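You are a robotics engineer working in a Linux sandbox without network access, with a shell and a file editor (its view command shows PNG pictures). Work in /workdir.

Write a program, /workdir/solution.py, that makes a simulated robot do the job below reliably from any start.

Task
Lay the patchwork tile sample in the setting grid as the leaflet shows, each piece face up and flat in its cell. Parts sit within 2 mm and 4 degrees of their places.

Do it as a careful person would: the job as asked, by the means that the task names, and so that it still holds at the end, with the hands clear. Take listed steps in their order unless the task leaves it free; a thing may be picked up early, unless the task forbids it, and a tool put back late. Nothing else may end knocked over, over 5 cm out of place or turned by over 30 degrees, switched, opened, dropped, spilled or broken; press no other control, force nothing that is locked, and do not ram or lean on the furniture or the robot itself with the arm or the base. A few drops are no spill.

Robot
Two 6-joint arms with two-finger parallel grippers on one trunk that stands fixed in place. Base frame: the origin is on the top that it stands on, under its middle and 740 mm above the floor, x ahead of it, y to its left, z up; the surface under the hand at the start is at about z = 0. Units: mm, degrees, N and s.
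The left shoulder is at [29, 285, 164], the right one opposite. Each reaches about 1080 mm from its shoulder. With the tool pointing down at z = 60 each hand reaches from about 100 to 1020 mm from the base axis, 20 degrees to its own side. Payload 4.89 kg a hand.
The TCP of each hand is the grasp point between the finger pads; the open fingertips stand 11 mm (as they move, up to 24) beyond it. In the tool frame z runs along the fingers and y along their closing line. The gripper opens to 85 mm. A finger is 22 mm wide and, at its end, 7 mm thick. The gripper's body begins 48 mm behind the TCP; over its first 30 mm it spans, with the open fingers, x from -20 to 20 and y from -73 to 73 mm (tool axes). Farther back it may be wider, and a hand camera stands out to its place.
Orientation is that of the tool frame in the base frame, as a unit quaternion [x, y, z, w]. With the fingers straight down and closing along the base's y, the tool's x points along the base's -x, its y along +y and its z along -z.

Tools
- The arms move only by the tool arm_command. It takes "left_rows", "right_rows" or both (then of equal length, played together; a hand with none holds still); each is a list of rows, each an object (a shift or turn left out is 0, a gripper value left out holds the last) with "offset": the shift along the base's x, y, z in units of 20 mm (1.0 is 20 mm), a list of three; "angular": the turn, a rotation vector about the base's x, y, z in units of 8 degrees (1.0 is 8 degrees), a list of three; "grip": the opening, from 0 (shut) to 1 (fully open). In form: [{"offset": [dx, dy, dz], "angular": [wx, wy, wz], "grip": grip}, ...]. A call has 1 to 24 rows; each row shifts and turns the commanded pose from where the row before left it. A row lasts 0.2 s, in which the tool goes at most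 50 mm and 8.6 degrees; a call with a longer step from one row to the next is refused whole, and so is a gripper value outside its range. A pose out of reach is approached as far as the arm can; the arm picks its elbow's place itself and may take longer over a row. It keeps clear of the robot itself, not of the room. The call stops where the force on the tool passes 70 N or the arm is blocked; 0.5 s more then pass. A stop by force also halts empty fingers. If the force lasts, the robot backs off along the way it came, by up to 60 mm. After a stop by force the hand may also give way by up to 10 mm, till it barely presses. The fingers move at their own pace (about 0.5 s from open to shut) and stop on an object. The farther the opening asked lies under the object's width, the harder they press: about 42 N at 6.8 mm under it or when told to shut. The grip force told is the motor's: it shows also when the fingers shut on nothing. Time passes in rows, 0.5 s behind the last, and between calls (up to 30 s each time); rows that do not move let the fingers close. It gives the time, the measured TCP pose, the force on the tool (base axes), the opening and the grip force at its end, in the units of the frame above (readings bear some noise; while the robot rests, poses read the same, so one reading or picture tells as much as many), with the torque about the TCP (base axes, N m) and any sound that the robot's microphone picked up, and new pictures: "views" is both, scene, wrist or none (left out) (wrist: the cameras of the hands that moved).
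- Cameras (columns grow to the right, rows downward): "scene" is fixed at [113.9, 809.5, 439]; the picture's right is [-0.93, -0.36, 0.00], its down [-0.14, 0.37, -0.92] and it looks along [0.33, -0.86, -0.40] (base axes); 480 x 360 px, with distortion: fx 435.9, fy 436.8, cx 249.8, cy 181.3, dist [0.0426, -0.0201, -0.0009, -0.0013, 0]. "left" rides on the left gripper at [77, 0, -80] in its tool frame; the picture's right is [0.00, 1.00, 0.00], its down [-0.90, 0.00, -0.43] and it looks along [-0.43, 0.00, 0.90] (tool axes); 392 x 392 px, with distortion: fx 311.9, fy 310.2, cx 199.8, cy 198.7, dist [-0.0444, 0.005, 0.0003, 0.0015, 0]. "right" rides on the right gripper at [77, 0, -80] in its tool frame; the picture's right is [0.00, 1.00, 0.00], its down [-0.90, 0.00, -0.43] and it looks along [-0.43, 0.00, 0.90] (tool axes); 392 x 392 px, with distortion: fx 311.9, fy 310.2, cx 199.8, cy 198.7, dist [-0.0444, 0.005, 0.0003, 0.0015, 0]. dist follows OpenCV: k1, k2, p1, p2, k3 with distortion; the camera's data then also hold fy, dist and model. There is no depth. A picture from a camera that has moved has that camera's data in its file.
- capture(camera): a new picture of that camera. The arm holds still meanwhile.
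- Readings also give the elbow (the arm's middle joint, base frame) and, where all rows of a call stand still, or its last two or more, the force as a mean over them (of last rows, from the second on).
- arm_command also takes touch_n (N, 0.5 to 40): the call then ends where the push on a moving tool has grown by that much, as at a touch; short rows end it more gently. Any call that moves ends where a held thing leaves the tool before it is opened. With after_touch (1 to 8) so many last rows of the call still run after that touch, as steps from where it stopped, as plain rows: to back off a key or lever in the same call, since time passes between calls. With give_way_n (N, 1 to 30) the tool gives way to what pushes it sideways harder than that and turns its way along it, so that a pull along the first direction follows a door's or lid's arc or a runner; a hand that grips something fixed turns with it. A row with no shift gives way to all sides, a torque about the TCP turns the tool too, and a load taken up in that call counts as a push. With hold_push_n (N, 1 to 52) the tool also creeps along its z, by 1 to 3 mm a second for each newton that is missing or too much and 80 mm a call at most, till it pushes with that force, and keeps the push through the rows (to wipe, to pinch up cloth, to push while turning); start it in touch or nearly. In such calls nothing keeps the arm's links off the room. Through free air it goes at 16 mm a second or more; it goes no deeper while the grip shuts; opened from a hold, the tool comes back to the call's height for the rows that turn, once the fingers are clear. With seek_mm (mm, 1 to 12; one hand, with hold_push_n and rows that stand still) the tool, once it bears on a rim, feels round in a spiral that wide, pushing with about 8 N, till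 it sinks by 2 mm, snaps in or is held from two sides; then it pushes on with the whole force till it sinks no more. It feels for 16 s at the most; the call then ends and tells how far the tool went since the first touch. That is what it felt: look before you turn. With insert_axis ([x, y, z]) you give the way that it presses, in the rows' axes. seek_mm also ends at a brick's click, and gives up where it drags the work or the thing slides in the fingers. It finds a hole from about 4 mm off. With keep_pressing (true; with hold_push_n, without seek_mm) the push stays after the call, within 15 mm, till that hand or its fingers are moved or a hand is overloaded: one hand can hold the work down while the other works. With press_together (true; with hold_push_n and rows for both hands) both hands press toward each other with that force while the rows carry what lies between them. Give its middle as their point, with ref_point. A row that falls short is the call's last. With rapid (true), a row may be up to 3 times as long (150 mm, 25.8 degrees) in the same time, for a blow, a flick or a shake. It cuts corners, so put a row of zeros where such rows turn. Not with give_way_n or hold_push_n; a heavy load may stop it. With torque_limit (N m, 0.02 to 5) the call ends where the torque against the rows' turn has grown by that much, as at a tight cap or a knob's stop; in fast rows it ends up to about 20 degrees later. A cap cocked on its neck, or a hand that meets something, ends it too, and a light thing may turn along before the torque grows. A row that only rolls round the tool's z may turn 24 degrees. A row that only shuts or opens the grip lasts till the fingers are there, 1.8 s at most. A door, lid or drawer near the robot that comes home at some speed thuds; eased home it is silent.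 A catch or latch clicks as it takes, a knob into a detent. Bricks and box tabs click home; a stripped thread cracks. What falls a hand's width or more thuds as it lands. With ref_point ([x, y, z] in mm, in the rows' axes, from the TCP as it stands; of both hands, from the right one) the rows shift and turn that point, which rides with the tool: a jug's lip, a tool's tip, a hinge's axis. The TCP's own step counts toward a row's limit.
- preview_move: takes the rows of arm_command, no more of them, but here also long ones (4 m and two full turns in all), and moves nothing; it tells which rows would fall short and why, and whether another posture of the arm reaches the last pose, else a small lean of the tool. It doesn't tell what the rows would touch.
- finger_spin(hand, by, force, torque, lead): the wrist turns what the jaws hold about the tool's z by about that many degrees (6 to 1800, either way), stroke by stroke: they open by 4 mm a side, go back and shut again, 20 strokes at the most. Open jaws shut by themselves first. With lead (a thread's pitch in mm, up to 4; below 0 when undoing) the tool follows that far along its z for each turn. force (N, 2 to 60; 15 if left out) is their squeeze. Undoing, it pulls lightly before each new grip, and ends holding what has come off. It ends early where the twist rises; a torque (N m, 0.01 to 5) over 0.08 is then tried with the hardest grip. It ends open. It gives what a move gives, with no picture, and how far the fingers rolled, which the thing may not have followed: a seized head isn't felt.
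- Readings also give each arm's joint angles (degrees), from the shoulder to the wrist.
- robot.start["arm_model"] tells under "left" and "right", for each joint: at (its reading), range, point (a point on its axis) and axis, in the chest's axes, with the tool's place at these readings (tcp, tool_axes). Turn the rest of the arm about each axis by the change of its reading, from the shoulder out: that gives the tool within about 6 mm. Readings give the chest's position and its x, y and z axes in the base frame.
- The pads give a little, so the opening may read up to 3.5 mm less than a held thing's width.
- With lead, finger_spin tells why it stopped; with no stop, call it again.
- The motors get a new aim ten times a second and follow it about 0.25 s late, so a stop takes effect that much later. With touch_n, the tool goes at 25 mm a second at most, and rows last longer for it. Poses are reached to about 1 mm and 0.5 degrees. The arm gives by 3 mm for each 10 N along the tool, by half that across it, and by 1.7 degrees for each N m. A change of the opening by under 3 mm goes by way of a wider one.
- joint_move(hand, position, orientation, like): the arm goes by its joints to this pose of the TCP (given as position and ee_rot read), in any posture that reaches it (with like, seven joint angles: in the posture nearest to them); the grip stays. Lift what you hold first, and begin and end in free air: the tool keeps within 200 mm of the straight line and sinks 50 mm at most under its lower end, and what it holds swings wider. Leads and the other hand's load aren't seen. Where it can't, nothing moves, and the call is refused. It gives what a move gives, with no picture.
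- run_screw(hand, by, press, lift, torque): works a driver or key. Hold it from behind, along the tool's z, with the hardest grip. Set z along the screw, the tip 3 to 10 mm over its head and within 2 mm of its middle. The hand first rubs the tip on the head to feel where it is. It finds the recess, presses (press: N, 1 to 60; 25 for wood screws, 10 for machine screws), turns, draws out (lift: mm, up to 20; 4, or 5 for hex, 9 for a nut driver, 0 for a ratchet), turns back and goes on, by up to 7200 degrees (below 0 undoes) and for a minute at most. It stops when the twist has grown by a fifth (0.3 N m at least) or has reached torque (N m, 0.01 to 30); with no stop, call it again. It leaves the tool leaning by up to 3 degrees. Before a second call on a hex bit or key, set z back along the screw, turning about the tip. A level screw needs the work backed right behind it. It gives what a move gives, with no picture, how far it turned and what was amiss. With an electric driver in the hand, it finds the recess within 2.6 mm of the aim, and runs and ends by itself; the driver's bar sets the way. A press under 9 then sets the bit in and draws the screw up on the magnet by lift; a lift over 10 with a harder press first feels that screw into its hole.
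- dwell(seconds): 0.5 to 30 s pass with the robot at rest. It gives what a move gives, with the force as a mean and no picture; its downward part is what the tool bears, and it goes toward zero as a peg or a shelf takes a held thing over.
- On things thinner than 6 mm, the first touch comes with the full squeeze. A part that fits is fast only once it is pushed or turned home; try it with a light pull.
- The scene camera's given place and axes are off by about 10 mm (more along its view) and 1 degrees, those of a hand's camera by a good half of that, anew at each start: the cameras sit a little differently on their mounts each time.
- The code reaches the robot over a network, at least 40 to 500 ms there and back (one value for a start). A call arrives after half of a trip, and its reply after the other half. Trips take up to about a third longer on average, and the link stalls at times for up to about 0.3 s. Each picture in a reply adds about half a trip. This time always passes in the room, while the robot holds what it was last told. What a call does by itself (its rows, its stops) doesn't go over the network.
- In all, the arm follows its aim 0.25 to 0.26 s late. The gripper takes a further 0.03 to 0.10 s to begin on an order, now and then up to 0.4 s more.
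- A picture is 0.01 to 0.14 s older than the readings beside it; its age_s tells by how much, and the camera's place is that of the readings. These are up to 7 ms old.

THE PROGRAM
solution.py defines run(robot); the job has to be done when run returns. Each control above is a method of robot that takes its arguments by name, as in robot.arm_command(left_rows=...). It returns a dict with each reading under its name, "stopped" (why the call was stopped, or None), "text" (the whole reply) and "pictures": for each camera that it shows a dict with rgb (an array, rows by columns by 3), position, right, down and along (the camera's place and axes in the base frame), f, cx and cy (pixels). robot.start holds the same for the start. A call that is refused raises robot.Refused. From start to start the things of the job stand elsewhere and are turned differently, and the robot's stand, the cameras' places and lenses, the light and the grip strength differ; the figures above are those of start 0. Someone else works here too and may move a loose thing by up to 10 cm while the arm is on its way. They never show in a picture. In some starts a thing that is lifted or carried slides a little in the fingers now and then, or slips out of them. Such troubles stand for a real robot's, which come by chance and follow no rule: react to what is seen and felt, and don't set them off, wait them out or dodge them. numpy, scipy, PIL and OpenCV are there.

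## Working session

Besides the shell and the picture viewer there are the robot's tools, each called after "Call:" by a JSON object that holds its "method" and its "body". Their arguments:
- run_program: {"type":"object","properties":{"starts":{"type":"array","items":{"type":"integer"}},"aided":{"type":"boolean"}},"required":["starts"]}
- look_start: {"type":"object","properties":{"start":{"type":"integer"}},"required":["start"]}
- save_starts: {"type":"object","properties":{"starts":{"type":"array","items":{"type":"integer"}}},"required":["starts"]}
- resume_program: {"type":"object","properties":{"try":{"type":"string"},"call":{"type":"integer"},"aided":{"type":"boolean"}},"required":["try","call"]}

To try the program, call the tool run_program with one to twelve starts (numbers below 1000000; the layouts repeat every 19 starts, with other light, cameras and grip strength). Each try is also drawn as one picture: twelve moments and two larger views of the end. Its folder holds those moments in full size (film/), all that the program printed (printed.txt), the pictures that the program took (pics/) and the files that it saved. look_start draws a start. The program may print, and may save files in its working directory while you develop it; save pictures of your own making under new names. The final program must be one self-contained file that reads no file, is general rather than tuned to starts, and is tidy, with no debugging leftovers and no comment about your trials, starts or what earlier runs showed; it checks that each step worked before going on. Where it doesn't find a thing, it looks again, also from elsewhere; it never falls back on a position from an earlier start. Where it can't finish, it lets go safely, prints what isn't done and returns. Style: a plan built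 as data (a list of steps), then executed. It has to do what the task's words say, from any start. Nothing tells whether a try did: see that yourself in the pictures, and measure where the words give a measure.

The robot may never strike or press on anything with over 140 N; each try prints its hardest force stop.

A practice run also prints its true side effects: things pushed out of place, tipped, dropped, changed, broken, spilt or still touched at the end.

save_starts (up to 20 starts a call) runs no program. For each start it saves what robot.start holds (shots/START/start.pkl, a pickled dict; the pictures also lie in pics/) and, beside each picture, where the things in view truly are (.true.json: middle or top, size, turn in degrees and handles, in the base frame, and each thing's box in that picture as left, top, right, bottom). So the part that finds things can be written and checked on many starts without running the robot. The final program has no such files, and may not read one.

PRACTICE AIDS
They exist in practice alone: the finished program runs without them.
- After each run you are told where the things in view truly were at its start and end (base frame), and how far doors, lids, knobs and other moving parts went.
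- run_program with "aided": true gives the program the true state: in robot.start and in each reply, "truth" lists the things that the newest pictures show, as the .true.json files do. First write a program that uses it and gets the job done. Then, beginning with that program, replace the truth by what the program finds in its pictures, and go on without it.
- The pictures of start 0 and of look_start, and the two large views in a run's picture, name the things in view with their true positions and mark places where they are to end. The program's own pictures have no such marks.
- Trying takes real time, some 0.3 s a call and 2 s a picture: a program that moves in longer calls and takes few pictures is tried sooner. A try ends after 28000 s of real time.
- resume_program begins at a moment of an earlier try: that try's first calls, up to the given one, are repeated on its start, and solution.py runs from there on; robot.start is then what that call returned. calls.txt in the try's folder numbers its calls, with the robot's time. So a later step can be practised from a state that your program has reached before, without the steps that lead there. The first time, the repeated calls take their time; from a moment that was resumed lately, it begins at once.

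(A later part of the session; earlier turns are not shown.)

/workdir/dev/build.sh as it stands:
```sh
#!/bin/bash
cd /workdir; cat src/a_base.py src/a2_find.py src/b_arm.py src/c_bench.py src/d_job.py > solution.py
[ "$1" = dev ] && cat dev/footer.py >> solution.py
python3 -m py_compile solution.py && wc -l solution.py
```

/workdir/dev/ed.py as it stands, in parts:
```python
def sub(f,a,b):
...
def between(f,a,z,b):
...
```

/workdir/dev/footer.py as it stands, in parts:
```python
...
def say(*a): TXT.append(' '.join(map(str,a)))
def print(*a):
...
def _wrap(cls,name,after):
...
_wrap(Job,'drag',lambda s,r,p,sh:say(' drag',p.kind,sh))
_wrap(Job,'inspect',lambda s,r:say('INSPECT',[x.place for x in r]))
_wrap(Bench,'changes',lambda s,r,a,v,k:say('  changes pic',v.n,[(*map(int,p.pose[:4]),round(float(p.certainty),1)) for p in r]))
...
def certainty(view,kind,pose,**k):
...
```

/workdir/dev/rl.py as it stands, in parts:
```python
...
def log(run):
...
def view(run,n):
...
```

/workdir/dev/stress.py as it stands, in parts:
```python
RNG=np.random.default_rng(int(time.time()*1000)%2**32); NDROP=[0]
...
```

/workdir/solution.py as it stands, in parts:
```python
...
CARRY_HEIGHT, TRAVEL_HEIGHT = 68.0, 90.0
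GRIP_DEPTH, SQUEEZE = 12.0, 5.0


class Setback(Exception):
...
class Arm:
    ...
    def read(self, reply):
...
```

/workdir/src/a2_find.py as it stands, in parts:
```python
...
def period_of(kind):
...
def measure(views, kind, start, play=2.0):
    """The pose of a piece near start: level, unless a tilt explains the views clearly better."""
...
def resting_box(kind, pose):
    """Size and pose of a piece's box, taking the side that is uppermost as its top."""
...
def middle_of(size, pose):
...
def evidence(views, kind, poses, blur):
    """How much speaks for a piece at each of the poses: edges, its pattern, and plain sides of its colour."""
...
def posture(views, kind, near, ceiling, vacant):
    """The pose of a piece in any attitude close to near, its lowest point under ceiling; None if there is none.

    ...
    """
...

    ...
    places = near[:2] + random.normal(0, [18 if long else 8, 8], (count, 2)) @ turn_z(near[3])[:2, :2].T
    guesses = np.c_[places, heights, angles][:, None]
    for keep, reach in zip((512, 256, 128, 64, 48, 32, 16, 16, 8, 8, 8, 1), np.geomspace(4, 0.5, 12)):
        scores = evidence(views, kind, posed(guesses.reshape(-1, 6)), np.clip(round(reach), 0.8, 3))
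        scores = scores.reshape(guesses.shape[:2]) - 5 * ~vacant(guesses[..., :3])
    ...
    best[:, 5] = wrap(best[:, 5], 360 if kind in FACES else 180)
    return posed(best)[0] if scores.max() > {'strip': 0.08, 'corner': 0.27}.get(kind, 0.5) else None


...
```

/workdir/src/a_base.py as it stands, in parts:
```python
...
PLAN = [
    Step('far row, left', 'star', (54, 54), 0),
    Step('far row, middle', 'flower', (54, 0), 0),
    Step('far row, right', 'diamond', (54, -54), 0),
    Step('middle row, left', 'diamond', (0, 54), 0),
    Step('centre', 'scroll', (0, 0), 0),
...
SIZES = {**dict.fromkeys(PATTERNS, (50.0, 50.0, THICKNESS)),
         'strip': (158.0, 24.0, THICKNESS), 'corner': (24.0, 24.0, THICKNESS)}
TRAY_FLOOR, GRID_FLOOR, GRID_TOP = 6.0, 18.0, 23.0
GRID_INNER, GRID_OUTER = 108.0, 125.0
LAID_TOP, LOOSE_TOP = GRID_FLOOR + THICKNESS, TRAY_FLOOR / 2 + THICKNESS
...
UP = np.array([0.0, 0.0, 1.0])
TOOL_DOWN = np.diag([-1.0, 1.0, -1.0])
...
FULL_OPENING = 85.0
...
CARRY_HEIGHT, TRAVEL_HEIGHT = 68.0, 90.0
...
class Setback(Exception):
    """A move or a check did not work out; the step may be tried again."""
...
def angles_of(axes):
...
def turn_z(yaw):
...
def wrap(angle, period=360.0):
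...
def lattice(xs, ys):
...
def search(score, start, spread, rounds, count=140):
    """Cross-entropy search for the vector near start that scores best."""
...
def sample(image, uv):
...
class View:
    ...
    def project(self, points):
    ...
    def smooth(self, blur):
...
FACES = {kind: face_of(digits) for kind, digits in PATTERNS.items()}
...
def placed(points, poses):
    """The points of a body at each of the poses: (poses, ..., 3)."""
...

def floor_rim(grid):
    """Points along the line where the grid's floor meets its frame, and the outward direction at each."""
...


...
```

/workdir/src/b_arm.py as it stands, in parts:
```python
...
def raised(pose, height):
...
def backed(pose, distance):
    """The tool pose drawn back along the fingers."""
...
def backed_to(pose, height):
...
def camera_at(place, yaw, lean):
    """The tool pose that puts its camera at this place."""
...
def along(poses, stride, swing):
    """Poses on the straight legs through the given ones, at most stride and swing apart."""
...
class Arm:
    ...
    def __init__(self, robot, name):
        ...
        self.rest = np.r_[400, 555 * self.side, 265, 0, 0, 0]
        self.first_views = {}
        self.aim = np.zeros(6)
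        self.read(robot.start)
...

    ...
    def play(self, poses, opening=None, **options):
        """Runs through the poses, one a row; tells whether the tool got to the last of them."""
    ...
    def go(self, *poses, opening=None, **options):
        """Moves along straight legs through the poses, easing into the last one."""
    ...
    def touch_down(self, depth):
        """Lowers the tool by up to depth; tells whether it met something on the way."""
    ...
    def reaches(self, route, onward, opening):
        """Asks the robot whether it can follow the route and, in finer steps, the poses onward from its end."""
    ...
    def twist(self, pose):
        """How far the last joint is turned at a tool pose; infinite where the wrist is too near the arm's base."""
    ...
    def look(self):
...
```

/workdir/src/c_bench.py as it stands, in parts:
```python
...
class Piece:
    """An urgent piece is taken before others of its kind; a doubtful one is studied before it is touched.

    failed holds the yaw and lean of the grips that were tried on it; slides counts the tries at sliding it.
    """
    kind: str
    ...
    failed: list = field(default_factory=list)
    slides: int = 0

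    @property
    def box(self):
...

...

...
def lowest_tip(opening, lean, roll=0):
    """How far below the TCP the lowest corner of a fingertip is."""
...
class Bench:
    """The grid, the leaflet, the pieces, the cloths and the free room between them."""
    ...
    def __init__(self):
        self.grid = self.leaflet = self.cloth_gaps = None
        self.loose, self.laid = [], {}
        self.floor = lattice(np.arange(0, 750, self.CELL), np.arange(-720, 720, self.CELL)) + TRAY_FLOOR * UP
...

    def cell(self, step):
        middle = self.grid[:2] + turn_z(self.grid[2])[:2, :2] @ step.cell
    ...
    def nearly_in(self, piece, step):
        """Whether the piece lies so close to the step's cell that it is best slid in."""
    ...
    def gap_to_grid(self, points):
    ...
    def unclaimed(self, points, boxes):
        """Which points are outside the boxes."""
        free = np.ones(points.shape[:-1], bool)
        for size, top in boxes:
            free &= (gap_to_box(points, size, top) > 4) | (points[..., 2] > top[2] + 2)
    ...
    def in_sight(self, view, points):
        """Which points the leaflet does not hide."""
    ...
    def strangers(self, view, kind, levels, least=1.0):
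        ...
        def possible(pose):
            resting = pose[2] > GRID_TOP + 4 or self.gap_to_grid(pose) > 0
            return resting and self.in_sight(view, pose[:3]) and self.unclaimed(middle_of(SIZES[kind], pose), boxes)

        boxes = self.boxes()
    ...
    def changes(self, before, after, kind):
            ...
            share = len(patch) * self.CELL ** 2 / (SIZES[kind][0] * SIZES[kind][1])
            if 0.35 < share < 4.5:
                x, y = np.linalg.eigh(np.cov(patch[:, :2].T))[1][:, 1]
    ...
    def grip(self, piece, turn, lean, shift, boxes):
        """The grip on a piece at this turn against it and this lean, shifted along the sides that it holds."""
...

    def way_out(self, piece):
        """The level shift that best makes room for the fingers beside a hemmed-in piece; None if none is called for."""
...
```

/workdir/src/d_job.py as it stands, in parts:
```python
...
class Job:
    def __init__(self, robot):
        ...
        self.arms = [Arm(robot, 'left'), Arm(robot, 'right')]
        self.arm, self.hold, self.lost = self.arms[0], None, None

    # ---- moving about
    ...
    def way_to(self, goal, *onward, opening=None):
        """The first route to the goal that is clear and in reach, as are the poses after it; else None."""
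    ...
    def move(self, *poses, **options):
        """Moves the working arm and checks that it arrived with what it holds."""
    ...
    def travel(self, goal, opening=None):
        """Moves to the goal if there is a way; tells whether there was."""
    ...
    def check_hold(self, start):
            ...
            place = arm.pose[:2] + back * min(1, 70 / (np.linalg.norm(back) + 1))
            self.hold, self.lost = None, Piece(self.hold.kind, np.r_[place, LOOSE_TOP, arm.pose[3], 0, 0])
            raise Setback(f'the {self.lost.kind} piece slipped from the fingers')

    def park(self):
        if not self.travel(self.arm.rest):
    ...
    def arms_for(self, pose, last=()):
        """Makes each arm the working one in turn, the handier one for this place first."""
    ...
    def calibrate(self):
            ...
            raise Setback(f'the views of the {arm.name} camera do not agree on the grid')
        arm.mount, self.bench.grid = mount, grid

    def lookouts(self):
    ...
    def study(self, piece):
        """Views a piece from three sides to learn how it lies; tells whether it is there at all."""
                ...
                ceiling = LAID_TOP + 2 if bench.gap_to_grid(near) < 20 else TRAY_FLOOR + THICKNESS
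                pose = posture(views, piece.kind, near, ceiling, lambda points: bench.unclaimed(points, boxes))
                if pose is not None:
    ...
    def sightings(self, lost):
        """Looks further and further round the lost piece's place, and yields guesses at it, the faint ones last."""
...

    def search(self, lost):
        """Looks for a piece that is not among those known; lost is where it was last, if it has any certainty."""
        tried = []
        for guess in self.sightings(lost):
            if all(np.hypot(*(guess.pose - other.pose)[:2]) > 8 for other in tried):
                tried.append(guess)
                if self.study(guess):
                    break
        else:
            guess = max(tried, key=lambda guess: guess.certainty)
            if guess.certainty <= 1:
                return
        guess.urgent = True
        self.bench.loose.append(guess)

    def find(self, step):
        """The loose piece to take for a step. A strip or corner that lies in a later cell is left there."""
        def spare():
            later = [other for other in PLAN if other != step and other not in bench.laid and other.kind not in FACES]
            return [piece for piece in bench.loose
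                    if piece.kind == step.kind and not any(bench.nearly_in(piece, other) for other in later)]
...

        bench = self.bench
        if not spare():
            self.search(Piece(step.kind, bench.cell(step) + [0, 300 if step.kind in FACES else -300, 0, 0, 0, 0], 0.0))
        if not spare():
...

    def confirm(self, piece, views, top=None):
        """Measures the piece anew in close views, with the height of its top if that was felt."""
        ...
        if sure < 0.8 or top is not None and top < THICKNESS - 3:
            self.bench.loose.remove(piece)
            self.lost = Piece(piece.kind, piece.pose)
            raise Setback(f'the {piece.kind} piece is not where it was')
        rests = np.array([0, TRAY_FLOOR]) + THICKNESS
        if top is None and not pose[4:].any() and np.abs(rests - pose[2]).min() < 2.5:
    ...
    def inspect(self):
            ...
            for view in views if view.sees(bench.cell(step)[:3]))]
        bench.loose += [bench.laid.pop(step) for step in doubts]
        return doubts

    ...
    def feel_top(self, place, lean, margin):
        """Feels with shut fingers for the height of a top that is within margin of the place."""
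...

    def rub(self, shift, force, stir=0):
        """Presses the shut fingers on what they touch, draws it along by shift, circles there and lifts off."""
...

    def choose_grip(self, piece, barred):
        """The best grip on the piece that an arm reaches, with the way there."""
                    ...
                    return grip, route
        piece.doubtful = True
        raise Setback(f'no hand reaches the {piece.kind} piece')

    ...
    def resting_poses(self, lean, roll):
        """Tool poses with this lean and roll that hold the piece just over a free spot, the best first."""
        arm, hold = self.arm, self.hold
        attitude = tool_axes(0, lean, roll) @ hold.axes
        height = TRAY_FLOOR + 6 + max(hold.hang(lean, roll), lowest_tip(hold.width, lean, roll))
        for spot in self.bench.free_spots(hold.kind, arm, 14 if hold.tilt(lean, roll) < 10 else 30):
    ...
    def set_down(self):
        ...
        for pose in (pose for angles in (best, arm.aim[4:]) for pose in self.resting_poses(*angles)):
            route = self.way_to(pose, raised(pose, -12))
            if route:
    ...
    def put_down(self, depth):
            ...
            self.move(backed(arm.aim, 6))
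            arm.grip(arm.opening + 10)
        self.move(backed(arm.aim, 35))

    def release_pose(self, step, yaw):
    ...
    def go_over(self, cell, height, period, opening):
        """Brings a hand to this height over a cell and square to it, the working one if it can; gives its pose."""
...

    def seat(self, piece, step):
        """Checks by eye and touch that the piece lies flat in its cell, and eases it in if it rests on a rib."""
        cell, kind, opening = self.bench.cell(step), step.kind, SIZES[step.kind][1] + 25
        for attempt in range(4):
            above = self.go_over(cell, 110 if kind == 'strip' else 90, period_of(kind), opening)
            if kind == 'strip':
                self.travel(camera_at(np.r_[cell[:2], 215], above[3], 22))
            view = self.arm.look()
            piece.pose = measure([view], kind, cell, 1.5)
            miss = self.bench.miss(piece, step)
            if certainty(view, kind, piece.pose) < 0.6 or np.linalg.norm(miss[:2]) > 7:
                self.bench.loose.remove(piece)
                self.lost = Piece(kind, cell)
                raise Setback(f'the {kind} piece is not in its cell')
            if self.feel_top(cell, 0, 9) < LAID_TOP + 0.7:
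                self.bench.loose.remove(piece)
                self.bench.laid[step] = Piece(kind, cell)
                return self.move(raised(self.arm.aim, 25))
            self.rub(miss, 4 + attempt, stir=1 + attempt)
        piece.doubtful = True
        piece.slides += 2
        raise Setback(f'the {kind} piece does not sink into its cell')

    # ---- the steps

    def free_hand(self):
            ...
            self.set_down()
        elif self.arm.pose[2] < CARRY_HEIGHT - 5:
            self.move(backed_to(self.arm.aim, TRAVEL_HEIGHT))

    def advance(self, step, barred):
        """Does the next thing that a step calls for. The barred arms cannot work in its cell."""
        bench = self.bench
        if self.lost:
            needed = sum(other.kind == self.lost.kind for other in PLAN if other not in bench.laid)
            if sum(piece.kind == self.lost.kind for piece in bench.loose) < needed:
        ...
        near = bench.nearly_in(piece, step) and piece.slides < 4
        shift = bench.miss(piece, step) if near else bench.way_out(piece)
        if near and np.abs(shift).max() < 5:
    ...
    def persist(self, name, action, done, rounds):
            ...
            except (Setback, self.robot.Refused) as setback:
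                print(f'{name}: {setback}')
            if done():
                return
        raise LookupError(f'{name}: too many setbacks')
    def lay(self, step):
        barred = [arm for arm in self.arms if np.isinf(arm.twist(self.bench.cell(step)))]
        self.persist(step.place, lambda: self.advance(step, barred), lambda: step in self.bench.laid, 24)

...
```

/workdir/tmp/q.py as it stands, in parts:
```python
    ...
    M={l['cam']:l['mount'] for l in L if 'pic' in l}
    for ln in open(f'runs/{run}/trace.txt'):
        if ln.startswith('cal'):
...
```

```bash
cd /workdir; export OMP_NUM_THREADS=1 OPENBLAS_NUM_THREADS=1; cat dev/ed.py; python3 - <<'E'
import sys;sys.path.insert(0,'dev')
from ed import *
sub('a_base','''def floor_rim(grid):''','''def follow_grid(before, start, after):
    """The grid's place in the view after, by the look of its frame at the place start in the view before."""
    def looks(view, grids, blur):
        poses = np.c_[grids[:, :2], np.full(len(grids), GRID_TOP), grids[:, 2], np.zeros((len(grids), 2))]
        uv = view.project(placed(frame[::1 if blur < 3 else 7], poses))
        return np.log(sample(view.smooth(blur), uv) + 12), sample(view.valid, uv)[..., None]

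    def score(grids, blur):
        (known, shown), (colours, seen) = looks(before, start[None], blur), looks(after, grids, blur)
        seen, change = seen * shown, colours - known
        change -= (change * seen).sum(1, keepdims=True) / (seen.sum(1, keepdims=True) + 1)
        return (np.maximum(0.1 - np.abs(change), 0) * seen).mean((1, 2)) / (0.1 * shown.mean())

    side = lattice(GRID_OUTER + np.array([-11, -7, -3, -1, 1, 3]), np.linspace(-120, 120, 60)).reshape(-1, 3)
    frame = np.vstack([side @ turn_z(90 * k) for k in range(4)])
    shifts = np.arange(-104, 105, 4)
    trials = start + np.array([(x, y, yaw) for x in shifts for y in shifts for yaw in range(-14, 15, 2)])
    grid = trials[np.concatenate([score(part, 3) for part in np.array_split(trials, 20)]).argmax()]
    return search(lambda grids: score(grids, 1), grid, np.array([1.5, 1.5, 0.7]), 10)


def floor_rim(grid):''')
E
python3 tmp/q.py 2>&1 | grep -v Warn
```

```text
def sub(f,a,b):
    f='src/'+f+'.py'; s=open(f).read(); assert s.count(a)==1,(f,a,s.count(a)); open(f,'w').write(s.replace(a,b))
def between(f,a,z,b):
    f='src/'+f+'.py'; s=open(f).read(); i=s.index(a); j=s.index(z,i+1); open(f,'w').write(s[:i]+b+s[j:])
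019_start0 70 left find 0.52 [-5.06 -3.92 -2.43] 0.31 3.8
019_start0 123 right find 0.52 [-64.67 -35.56  -5.28] 0.19 3.6
019_start0 135 left find 0.52 [-4.36 -1.55 -1.9 ] 0.26 3.5
022_start5 32 left sightings 0.51 [-5.56 -3.53 -2.56] 0.29 3.1
022_start5 53 right sightings 0.52 [2.21 1.3  0.63] 0.27 2.7
022_start5 77 left sightings 0.53 [-4.23  2.63  1.78] 0.26 2.8
022_start5 81 left approach 0.52 [-5.67 -3.12 -1.51] 0.23 3.1
022_start5 107 left sightings 0.52 [-5.41 -6.18 -2.66] 0.27 3.2
022_start5 113 left sightings 0.51 [-4.85 -8.03 -1.58] 0.3 3.2
022_start5 136 right sightings 0.52 [-66.65 -33.22  -5.75] 0.22 2.9
022_start5 164 right study 0.51 [ 33.79 -52.43  -7.02] 0.13 3.0
022_start5 165 right study 0.55 [  5.02 -32.59   2.41] 0.16 3.0
022_start7 57 left sightings 0.52 [-0.78 -2.08  0.15] 0.24 2.9
022_start7 103 right sightings 0.76 [ 0.93 -0.34 -0.16] 0.46 3.2
022_start7 104 right study 0.61 [ 3.87 -2.94  0.86] 0.19 3.3
022_start7 143 right study 0.62 [-10.79  -4.48   1.07] 0.17 2.9
022_start7 149 right study 0.51 [-10.2   -1.81   7.34] 0.16 3.1
022_start7 155 right study 0.64 [-6.32  1.09  4.7 ] 0.19 3.2
022_start7 158 right study 0.51 [-5.65 -0.1   3.87] 0.15 3.2
022_start7 164 right _verdict 0.59 [ 14.4  -67.45   2.18] 0.14 3.0
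022_start7 165 right _verdict 0.62 [-7.37  1.2   3.6 ] 0.12 3.5
022_start13 69 right sightings 0.54 [-8.95  3.03  1.76] 0.24 2.8
022_start13 77 right sightings 0.54 [1.09 0.41 0.15] 0.25 2.9
022_start13 109 right sightings 0.64 [0.43 0.3  0.01] 0.4 3.0
022_start13 110 right study 0.59 [ 4.13 -1.13  1.78] 0.16 2.9
022_start13 113 right study 0.56 [-0.09 23.95  0.25] 0.17 2.8
022_start13 122 right study 0.52 [-0.31 -0.59 -6.83] 0.14 2.9
022_start13 137 right study 0.51 [  0.86 -17.68  -8.26] 0.14 2.6
022_start13 143 right study 0.52 [ 2.21 -1.1  -2.88] 0.14 2.6
022_start13 149 right study 0.52 [ 1.42 -2.25 -1.91] 0.16 2.5
```

```bash
cd /workdir; export OMP_NUM_THREADS=1 OPENBLAS_NUM_THREADS=1; python3 - <<'E'
import sys;sys.path.insert(0,'dev')
from ed import *
between('a_base','def follow_grid','def floor_rim','''def follow_grid(before, start, after):
    """The grid's place in the view after, by the look of its frame at the place start in the view before."""
    def looks(view, grids, blur):
        poses = np.c_[grids[:, :2], np.full(len(grids), GRID_TOP), grids[:, 2], np.zeros((len(grids), 2))]
        uv = view.project(placed(frame[::1 if blur < 2 else 5], poses))
        colours = np.log(sample(view.smooth(blur), uv) + 12)
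        grey = colours.mean(-1, keepdims=True)
        marks = 3 * (colours - grey) + grey - grey.mean(2, keepdims=True)
        return marks, sample(view.valid, uv).min(-1)

    def score(grids, blur):
        (known, shown), (marks, seen) = looks(before, start[None], blur), looks(after, grids, blur)
        alike = np.maximum(0, 1 - np.abs(marks - known).mean((2, 3)) / 0.25)
        return (alike * seen * shown).mean(1) / np.maximum((seen * shown).mean(1), 0.35)

    side = lattice(np.linspace(-120, 120, 40), GRID_OUTER + np.array([-12, -7, -3, -1, 1, 3]))
    frame = np.vstack([side @ turn_z(90 * k) for k in range(4)])
    shifts = np.arange(-104, 105, 4)
    trials = start + np.array([(x, y, yaw) for x in shifts for y in shifts for yaw in range(-14, 15, 2)])
    grid = trials[np.concatenate([score(part, 2) for part in np.array_split(trials, 20)]).argmax()]
    return search(lambda grids: score(grids, 1), grid, np.array([1.5, 1.5, 0.7]), 10)


''')
E
python3 tmp/q.py 2>&1 | grep -v Warn
```

```text
019_start0 70 left find 0.52 [-1.9  -2.38 -0.57] 0.67 4.1
019_start0 123 right find 0.52 [ -8.24 -48.05   8.87] 0.55 4.1
019_start0 135 left find 0.52 [-26.96   0.68  -0.5 ] 0.61 4.0
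022_start5 32 left sightings 0.51 [-26.72  -0.83  -1.96] 0.6 3.3
022_start5 53 right sightings 0.52 [1.52 0.5  0.28] 0.58 3.5
022_start5 77 left sightings 0.53 [-0.6  -0.   -0.33] 0.74 3.4
022_start5 81 left approach 0.52 [-3.2  -1.07 -0.42] 0.63 3.6
022_start5 107 left sightings 0.52 [-27.51  -3.45  -0.83] 0.54 3.3
022_start5 113 left sightings 0.51 [-3.02 19.89 -2.23] 0.57 3.4
022_start5 136 right sightings 0.52 [-4.   -9.59 -1.54] 0.61 3.7
022_start5 164 right study 0.51 [ 11.92 -39.19  -2.41] 0.49 3.8
022_start5 165 right study 0.55 [  2.71 -37.14   0.86] 0.58 3.6
022_start7 57 left sightings 0.52 [-2.66 -1.94 -1.27] 0.65 3.6
022_start7 103 right sightings 0.76 [ 0.56 -0.47  0.2 ] 0.75 3.8
022_start7 104 right study 0.61 [10.71  6.86  6.67] 0.42 3.3
022_start7 143 right study 0.62 [-9.59  3.69  7.23] 0.43 3.7
022_start7 149 right study 0.51 [-10.12   3.75   7.64] 0.45 3.7
022_start7 155 right study 0.64 [-18.36   0.94   4.69] 0.48 3.7
022_start7 158 right study 0.51 [-8.73 57.12  3.65] 0.34 3.7
022_start7 164 right _verdict 0.59 [ -9.2  -43.18  -1.59] 0.49 3.5
022_start7 165 right _verdict 0.62 [-4.17 17.63  1.21] 0.53 3.6
022_start13 69 right sightings 0.54 [ -8.52 -87.48  -2.78] 0.53 3.7
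022_start13 77 right sightings 0.54 [-29.97 -39.73   7.44] 0.51 4.0
022_start13 109 right sightings 0.64 [0.04 0.94 0.37] 0.74 4.2
022_start13 110 right study 0.59 [ 6.79 26.94  4.47] 0.47 3.7
022_start13 113 right study 0.56 [8.9  5.18 5.33] 0.44 3.6
022_start13 122 right study 0.52 [  0.76 -47.68   9.92] 0.45 3.8
022_start13 137 right study 0.51 [  2.96 -52.75  10.16] 0.43 3.4
022_start13 143 right study 0.52 [  3.54 -52.17  13.6 ] 0.44 3.8
022_start13 149 right study 0.52 [  3.38 -54.04  10.67] 0.44 3.9
```

```bash
cd /workdir; export OMP_NUM_THREADS=1 OPENBLAS_NUM_THREADS=1; cp -r src src_022; python3 - <<'E'
import sys;sys.path.insert(0,'dev')
from ed import *
# ---- posture
sub('a2_find','''    guesses = np.c_[places, heights, angles][:, None]
''','''    guesses = np.c_[places, heights, angles][:, None]
    guesses[:400, 0] = np.r_[middle_of(SIZES[kind], near), near[3:]] + random.normal(0, 1.5, (400, 6))
''')
sub('a2_find',"{'strip': 0.08, 'corner': 0.27}.get(kind, 0.5)","{'strip': 0.05, 'corner': 0.2}.get(kind, 0.28)")
# ---- arm
sub('b_arm',"        self.first_views = {}\n","        self.first_views, self.overhead = {}, None\n")
# ---- bench
sub('c_bench','''    failed holds the yaw and lean of the grips that were tried on it; slides counts the tries at sliding it.
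''','''    failed holds the yaw and lean of the latest grips tried on it; slides counts the latest tries at sliding it.
''')
sub('c_bench',"    slides: int = 0\n","    slides: int = 0\n    tries: int = 0\n")
between('c_bench',"        self.loose, self.laid = [], {}","    def cell",'''        self.loose, self.laid, self.jostled = [], [], False
        self.floor = lattice(np.arange(0, 750, self.CELL), np.arange(-720, 720, self.CELL)) + TRAY_FLOOR * UP
        self.shown, self.wooden, self.bare = np.zeros((3, *self.floor.shape[:2]), bool)

    def boxes(self, apart_from=None):
        loose = [piece.box for piece in self.loose if piece is not apart_from]
        return loose + [(SIZES[step.kind], self.cell(step)) for step in self.laid]

''')
sub('c_bench','''        """Which points are outside the boxes."""
        free = np.ones(points.shape[:-1], bool)
''','''        """Which points are clear of the grid's floor and of the boxes."""
        free = (self.gap_to_grid(points) > 0) | (points[..., 2] > GRID_FLOOR + 4)
''')
sub('c_bench','''            resting = pose[2] > GRID_TOP + 4 or self.gap_to_grid(pose) > 0
            return resting and self.in_sight(view, pose[:3]) and self.unclaimed(middle_of(SIZES[kind], pose), boxes)
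''','''            return self.in_sight(view, pose[:3]) and self.unclaimed(middle_of(SIZES[kind], pose), boxes)
''')
sub('c_bench',"if 0.35 < share < 4.5:","if 0.2 < share < 4.5:")
sub('c_bench','''    def way_out(self, piece):''','''    def touches(self, piece):
        """Tool poses that set the shut fingers on a piece's top, those that keep clear of its neighbours first."""
        def room(yaw):
            return min(3, self.room(lattice([-11, 11], [-7, 7]) @ turn_z(yaw).T + top[:3], top[2] - 4, boxes))

        top, boxes = piece.box[1], self.boxes(piece)
        yaws = sorted(wrap(top[3], 180) + np.array([0, 180, -180, 90, -90]), key=lambda yaw: -room(yaw))
        return [np.r_[top[:3] + lowest_tip(0, lean) * UP, yaw, lean, 0] for lean in (0, 20, 35) for yaw in yaws]

    def way_out(self, piece):''')
# ---- job
sub('d_job',"self.arm, self.hold, self.lost = self.arms[0], None, None\n","self.arm, self.hold, self.lost, self.dead_ends = self.arms[0], None, None, []\n")
sub('d_job','''            self.hold, self.lost = None, Piece(self.hold.kind, np.r_[place, LOOSE_TOP, arm.pose[3], 0, 0])
''','''            self.lost = Piece(self.hold.kind, np.r_[place, LOOSE_TOP, arm.pose[3], 0, 0], urgent=True)
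            self.hold = None
''')
sub('d_job','''    def park(self):''','''    def lift_off(self):
        """Takes the hand up from the work: back along the fingers, else straight up or away from the trunk."""
        arm = self.arm
        above = raised(arm.aim, TRAVEL_HEIGHT - arm.aim[2])
        for route in ([backed_to(arm.aim, TRAVEL_HEIGHT)], [above], [above + [50, 0, 0, 0, 0, 0]],
                      [raised(arm.aim, 15) + [40, 0, 0, 0, 0, 0], above + [80, 0, 0, 0, 0, 0]]):
            if arm.reaches(route, (), None):
                break
        self.move(*route)

    def park(self):''')
sub('d_job','''        arm.mount, self.bench.grid = mount, grid
''','''        arm.mount, arm.overhead, self.bench.grid = mount, (views[0], grid), grid

    def check_grid(self):
        """Measures the grid anew from where the working arm first saw it, since it is not fixed to the table."""
        first, start = self.arm.overhead
        if self.travel(np.r_[first.tool_place, angles_of(first.tool_axes @ TOOL_DOWN)], FULL_OPENING):
            grid, likeness = follow_grid(first, start, self.arm.look())
            if likeness > 0.6:
                self.bench.grid, self.bench.jostled = grid, False
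''')
sub('d_job','''                pose = posture(views, piece.kind, near, ceiling, lambda points: bench.unclaimed(points, boxes))''',
'''                pose = posture(views, piece.kind, piece.pose, ceiling, lambda points: bench.unclaimed(points, boxes))''')
between('d_job',"    def search(self, lost):","    def find(self",'''    def search(self, lost):
        """Looks and feels for a piece that is not among those known; lost is where it was last, if at all certain."""
        tried, self.dead_ends = self.dead_ends, []
        for guess in self.sightings(lost):
            if all(np.hypot(*(guess.pose - other)[:2]) > 8 for other in tried):
                tried.append(guess.pose)
                if self.study(guess) or guess.certainty > 1:
                    excess = self.touch(guess)
                    self.lift_off()
                    if excess is None or excess > -3:
                        guess.urgent, guess.doubtful = True, not guess.flat
                        return self.bench.loose.append(guess)
                    tried.append(guess.pose)

    def lose(self, piece, reason):
        self.bench.loose.remove(piece)
        self.lost = Piece(piece.kind, piece.pose, urgent=piece.urgent)
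        raise Setback(f'the {piece.kind} piece {reason}')

''')
between('d_job',"        if not spare():\n            self.search","    def confirm",'''        for _ in range(3):
            if not spare():
                self.search(Piece(step.kind, bench.cell(step) + [0, 300 if step.kind in FACES else -300, 0, 0, 0, 0], 0))
        if not spare():
            raise LookupError(f'no {step.kind} piece is in sight')
        piece = max(spare(), key=merit)
        piece.tries += 1
        if piece.tries > 10:
            self.dead_ends = [piece.pose]
            self.lose(piece, 'may be elsewhere')
        if piece.doubtful and not self.study(piece):
            piece.pose[4:], piece.doubtful = 0, False
        return piece

''')
sub('d_job','''            self.bench.loose.remove(piece)
            self.lost = Piece(piece.kind, piece.pose)
            raise Setback(f'the {piece.kind} piece is not where it was')
''','''            self.lose(piece, 'is not where it was')
''')
sub('d_job','''        bench = self.bench
        views = [self.arm.look() for x, y''','''        bench = self.bench
        self.check_grid()
        views = [self.arm.look() for x, y''')
sub('d_job','''        bench.loose += [bench.laid.pop(step) for step in doubts]
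''','''        bench.laid = [step for step in PLAN if step not in doubts]
        bench.loose += [Piece(step.kind, bench.cell(step)) for step in doubts]
''')
between('d_job',"    def rub(self","    def choose_grip",'''    def touch(self, piece, shift=0):
        """Sets the shut fingers on a piece; gives by how much it is higher than thought, or None if out of reach."""
        top = piece.box[1]
        for arm in self.arms_for(top):
            for pose in self.bench.touches(piece):
                route = arm.twist(pose) < 140 and self.way_to(raised(pose, 45), pose, pose + shift, opening=0)
                if route:
                    self.move(*route, opening=0)
                    return self.feel_top(top, pose[4], 22) - top[2]
        return None

    def rub(self, shift, stir=0):
        """Presses the shut fingers on what they touch, draws it along by shift, circles there and lifts off."""
        arm, self.bench.jostled = self.arm, True
        circles = [arm.aim + shift + np.r_[radius * turn_z(angle)[:2, 0], 0, 0, 0, 0]
                   for radius, angle in zip(np.linspace(0, stir, 12), range(0, 720, 60)) if stir]
        stride = max(1.5, np.linalg.norm(shift[:2]) / (20 - len(circles)))
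        draw = along(np.array([arm.aim, arm.aim + shift]), stride, 7)
        arm.play(np.vstack([arm.aim, arm.aim, draw, *circles]), hold_push_n=4.5)
        arm.aim = arm.pose.copy()
        self.move(raised(arm.aim, 25))

    def drag(self, piece, shift):
        """Slides a piece by its top."""
        piece.slides += 1
        excess, piece.doubtful = self.touch(piece, shift), True
        if excess is None or excess > 3 + np.abs(piece.box[1][4:]).max() / 4:
            raise Setback(f'no hand gets onto the {piece.kind} piece to slide it')
        if excess < -3:
            self.lose(piece, 'is not where it was')
        piece.pose, piece.urgent, piece.failed = piece.pose + shift, True, []
        self.rub(shift)

''')
sub('d_job','''        piece.doubtful = True
        if not arm.go(grip.pose''','''        piece.doubtful, piece.slides = True, min(piece.slides, 2)
        if not arm.go(grip.pose''')
sub('d_job',"route = self.way_to(pose, raised(pose, -12))","route = self.way_to(pose, raised(pose, -12), backed(raised(pose, -12), 55))")
sub('d_job','''        arm, hold = self.arm, self.hold
        arm.touch_down(depth)
''','''        arm, hold, self.bench.jostled = self.arm, self.hold, True
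        arm.touch_down(depth)
''')
sub('d_job','''            arm.grip(arm.opening + 10)
        self.move(backed(arm.aim, 35))
''','''            arm.grip(arm.opening + 10)
        self.lift_off()
''')
between('d_job',"    def seat(self","    # ---- the steps",'''    def seat(self, piece, step):
        """Checks by eye and touch that the piece lies flat in its cell, and eases it in if it rests on a rib."""
        cell, kind = self.bench.cell(step), step.kind
        above = self.go_over(cell, 110 if kind == 'strip' else 90, period_of(kind), SIZES[kind][1] + 25)
        if kind == 'strip':
            self.travel(camera_at(np.r_[cell[:2], 215], above[3], 22))
        view = self.arm.look()
        piece.pose = measure([view], kind, cell, 1.5)
        miss = self.bench.miss(piece, step)
        if certainty(view, kind, piece.pose) < 0.6 or np.linalg.norm(miss[:2]) > 7:
            self.lose(piece, 'is not in its cell')
        excess = self.feel_top(cell, 0, 9) - LAID_TOP
        if excess < -2:
            self.lose(piece, 'is not in its cell')
        if excess < 0.7:
            self.bench.loose.remove(piece)
            self.bench.laid.append(step)
            return self.move(raised(self.arm.aim, 25))
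        piece.slides += 1
        piece.doubtful = piece.slides > 3
        self.rub(miss, stir=piece.slides)

''')
sub('d_job',"            self.move(backed_to(self.arm.aim, TRAVEL_HEIGHT))\n\n    def advance","            self.lift_off()\n\n    def advance")
between('d_job',"        if self.lost:\n","        shift = bench.miss",'''        if bench.jostled:
            self.check_grid()
        if self.lost:
            needed = sum(other.kind == self.lost.kind for other in PLAN if other not in bench.laid)
            if self.lost.urgent or sum(piece.kind == self.lost.kind for piece in bench.loose) < needed:
                self.search(self.lost)
            self.lost = None
        piece = self.find(step)
        near = bench.nearly_in(piece, step) and (piece.slides < 5 or piece.pose[2] < LAID_TOP + 1)
''')
sub('d_job','''                print(f'{name}: {setback}')
''','''                print(f'{name}: {setback}')
                self.bench.jostled = True
''')
sub('d_job',"lambda: step in self.bench.laid, 24)","lambda: step in self.bench.laid, 36)")
E
cat > tmp/q2.py <<'E'
import sys;sys.path.insert(0,'dev')
from rl import *
from multiprocessing import Pool
def one(a):
    run,kind,n,near,g,nl=a
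    B=Bench(); B.grid=np.array(g,float); B.laid=PLAN[:nl]; boxes=B.boxes()
    V=[view(run,k) for k in range(n-2,n+1)]
    p=posture(V,kind,np.array(near,float),34,lambda P:B.unclaimed(P,boxes))
    if p is None: return run,n,None
    m=middle_of(SIZES[kind],p); T=[t for t in log(run)[n]['truth'] if ('border' if kind=='strip' else kind) in t['name']]
    t=min(T,key=lambda t:np.linalg.norm(t['centre']-m))
    return run,n,p,m-t['centre'],evidence(V,kind,p[None],.8),resting_box(kind,p)[1][:3]
g5=(350,45,0)
A=[('022_start5','star',36,[261.9,235.5,14,46.1,0,0],g5,0),('022_start5','star',40,[251.1,223.8,14,46.2,0,0],g5,0),('022_start5','star',44,[245.8,237.5,14,46.8,0,0],g5,0),
('022_start5','strip',134,[417.1,-62.8,37.5,27.7,0,0],g5,9),('022_start5','strip',208,[255.6,46.2,34,91.3,0,0],g5,12),('022_start5','strip',249,[256.1,40.3,32.4,91.2,0,0],g5,12),
('022_start7','strip',106,[352,-64,34,0,0,0],(350,-155+190*0+0,0),9),('022_start13','strip',122,[356,-249,28,0,0,0],(350,-155,0),11)]
import re
def grid(run): return [eval(ln[ln.rindex('['):]) for ln in open(f'runs/{run}/trace.txt') if ln.startswith('cal')][-1]
A=[a[:4]+(grid(a[0]),a[5]) for a in A]
with Pool(2) as p:
    for r in p.map(one,A,1): print(*r)
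E
python3 tmp/q2.py
```

```text
022_start5 36 [ 258.85  243.44   31.75 -137.28    0.22   89.34] [-0.4   0.3   0.67] [0.42] [263.73 238.02  56.67]
022_start5 40 None
022_start5 44 [ 268.1   233.33   30.68 -136.96   -0.2   -90.69] [-0.68  0.44 -0.23] [0.3] [263.59 238.28  55.77]
022_start5 134 [417.56 -62.91  37.27  27.78   0.39   0.14] [-0.49  0.09  0.27] [0.06] [417.56 -62.91  37.27]
022_start5 208 [256.08  40.91  32.79  91.8    1.8   -2.56] [0.4 1.7 0.8] [0.08] [256.08  40.91  32.79]
022_start5 249 [256.2   40.    32.17  91.15  -0.34   1.3 ] [0.04 0.04 0.17] [0.14] [256.2   40.    32.17]
022_start7 106 [344.61 -52.56  29.54   0.23   0.4  -62.57] [-100.39   80.23   -0.68] [0.14] [344.71 -64.3   36.97]
022_start13 122 None
```

```bash
cd /workdir; export OMP_NUM_THREADS=1 OPENBLAS_NUM_THREADS=1; python3 - <<'E'
import sys;sys.path.insert(0,'dev')
from ed import *
sub('d_job',"self.arm, self.hold, self.lost, self.dead_ends = self.arms[0], None, None, []\n","self.arm, self.hold, self.lost = self.arms[0], None, None\n")
between('d_job',"    def search(self, lost):","    def find(self",'''    def search(self, lost):
        """Looks and feels for a piece that is not among those known; lost is where it was last, if at all certain.

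        After many vain tries at that place, every other place comes first.
        """
        tried = [lost.pose] if lost.tries > PATIENCE else []
        for guess in self.sightings(lost):
            if all(np.hypot(*(guess.pose - other)[:2]) > 8 for other in tried):
                tried.append(guess.pose)
                if self.study(guess) or guess.certainty > 1:
                    excess = self.touch(guess)
                    self.lift_off()
                    if excess is None or excess > -3:
                        guess.urgent, guess.doubtful = True, not guess.flat
                        return self.bench.loose.append(guess)
                    tried.append(guess.pose)
        if lost.tries > PATIENCE:
            self.bench.loose.append(Piece(lost.kind, lost.pose, urgent=True, doubtful=True))

    def lose(self, piece, reason):
        self.bench.loose.remove(piece)
        self.lost = Piece(piece.kind, piece.pose, urgent=piece.urgent, tries=piece.tries)
        raise Setback(f'the {piece.kind} piece {reason}')

''')
sub('d_job','''        if piece.tries > 10:
            self.dead_ends = [piece.pose]
''','''        if piece.tries > PATIENCE:
            piece.urgent = True
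''')
sub('a_base',"GRIP_DEPTH, SQUEEZE = 12.0, 5.0\n","GRIP_DEPTH, SQUEEZE = 12.0, 5.0\nPATIENCE = 10\n")
sub('c_bench','''    failed holds the yaw and lean of the latest grips tried on it; slides counts the latest tries at sliding it.
''','''    failed holds the yaw and lean of its latest grips, slides counts its latest slides and tries all goes at it.
''')
sub('d_job','''        """Takes the hand up from the work: back along the fingers, else straight up or away from the trunk."""
        arm = self.arm
''','''        """Takes a low hand up from the work: back along the fingers, else straight up or away from the trunk."""
        arm = self.arm
        if arm.pose[2] > CARRY_HEIGHT - 5:
            return
''')
sub('d_job','''        elif self.arm.pose[2] < CARRY_HEIGHT - 5:
            self.lift_off()
''','''        else:
            self.lift_off()
''')
f=open('dev/footer.py').read()
f=f.replace("_wrap(Job,'inspect'","""_fg=follow_grid
def follow_grid(a,g,b):
    r=_fg(a,g,b); say(' grid pic',b.n,np.round(r[0]-g,2).tolist(),round(r[1],2)); return r
_wrap(Job,'touch',lambda s,r,p,*a:say(' touch',p.kind,r and round(r,1)))
_wrap(Job,'inspect'""")
open('dev/footer.py','w').write(f)
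open('dev/stress.py','a').write('''
PUSH=[int(RNG.integers(2,16))]
_lay=Job.lay
def _slay(self,step):
    if PUSH and PLAN.index(step)==PUSH[0]:
        PUSH.clear(); g=self.bench.grid; c=np.r_[g[:2]+[RNG.choice([-117,117]),RNG.uniform(-60,60)],23,90*self.arm.side,0,0]
        self.lift_off()
        if self.travel(raised(c,70),0):
            self.feel_top(c,0,10); sh=np.r_[RNG.choice([-1,1])*RNG.uniform(8,25),RNG.uniform(-5,5),0,0,0,0]; a=self.arm
            a.play(np.vstack([a.aim,a.aim,along(np.array([a.aim,a.aim+sh]),2,7)]),hold_push_n=20); a.aim=a.pose.copy(); self.move(raised(a.aim,40))
            self.bench.jostled=RNG.random()<.5; say('PUSHED grid',sh[:2],'flag',self.bench.jostled)
    _lay(self,step)
Job.lay=_slay
PWILD=.2
''')
E
grep -n "lift_off" src/d_job.py; dev/build.sh dev && cat dev/stress.py >> solution.py; python3 -m pyflakes solution.py 2>/dev/null | head
```

```text
102:    def lift_off(self):
263:                    self.lift_off()
467:        self.lift_off()
547:            self.lift_off()
1803 solution.py
```

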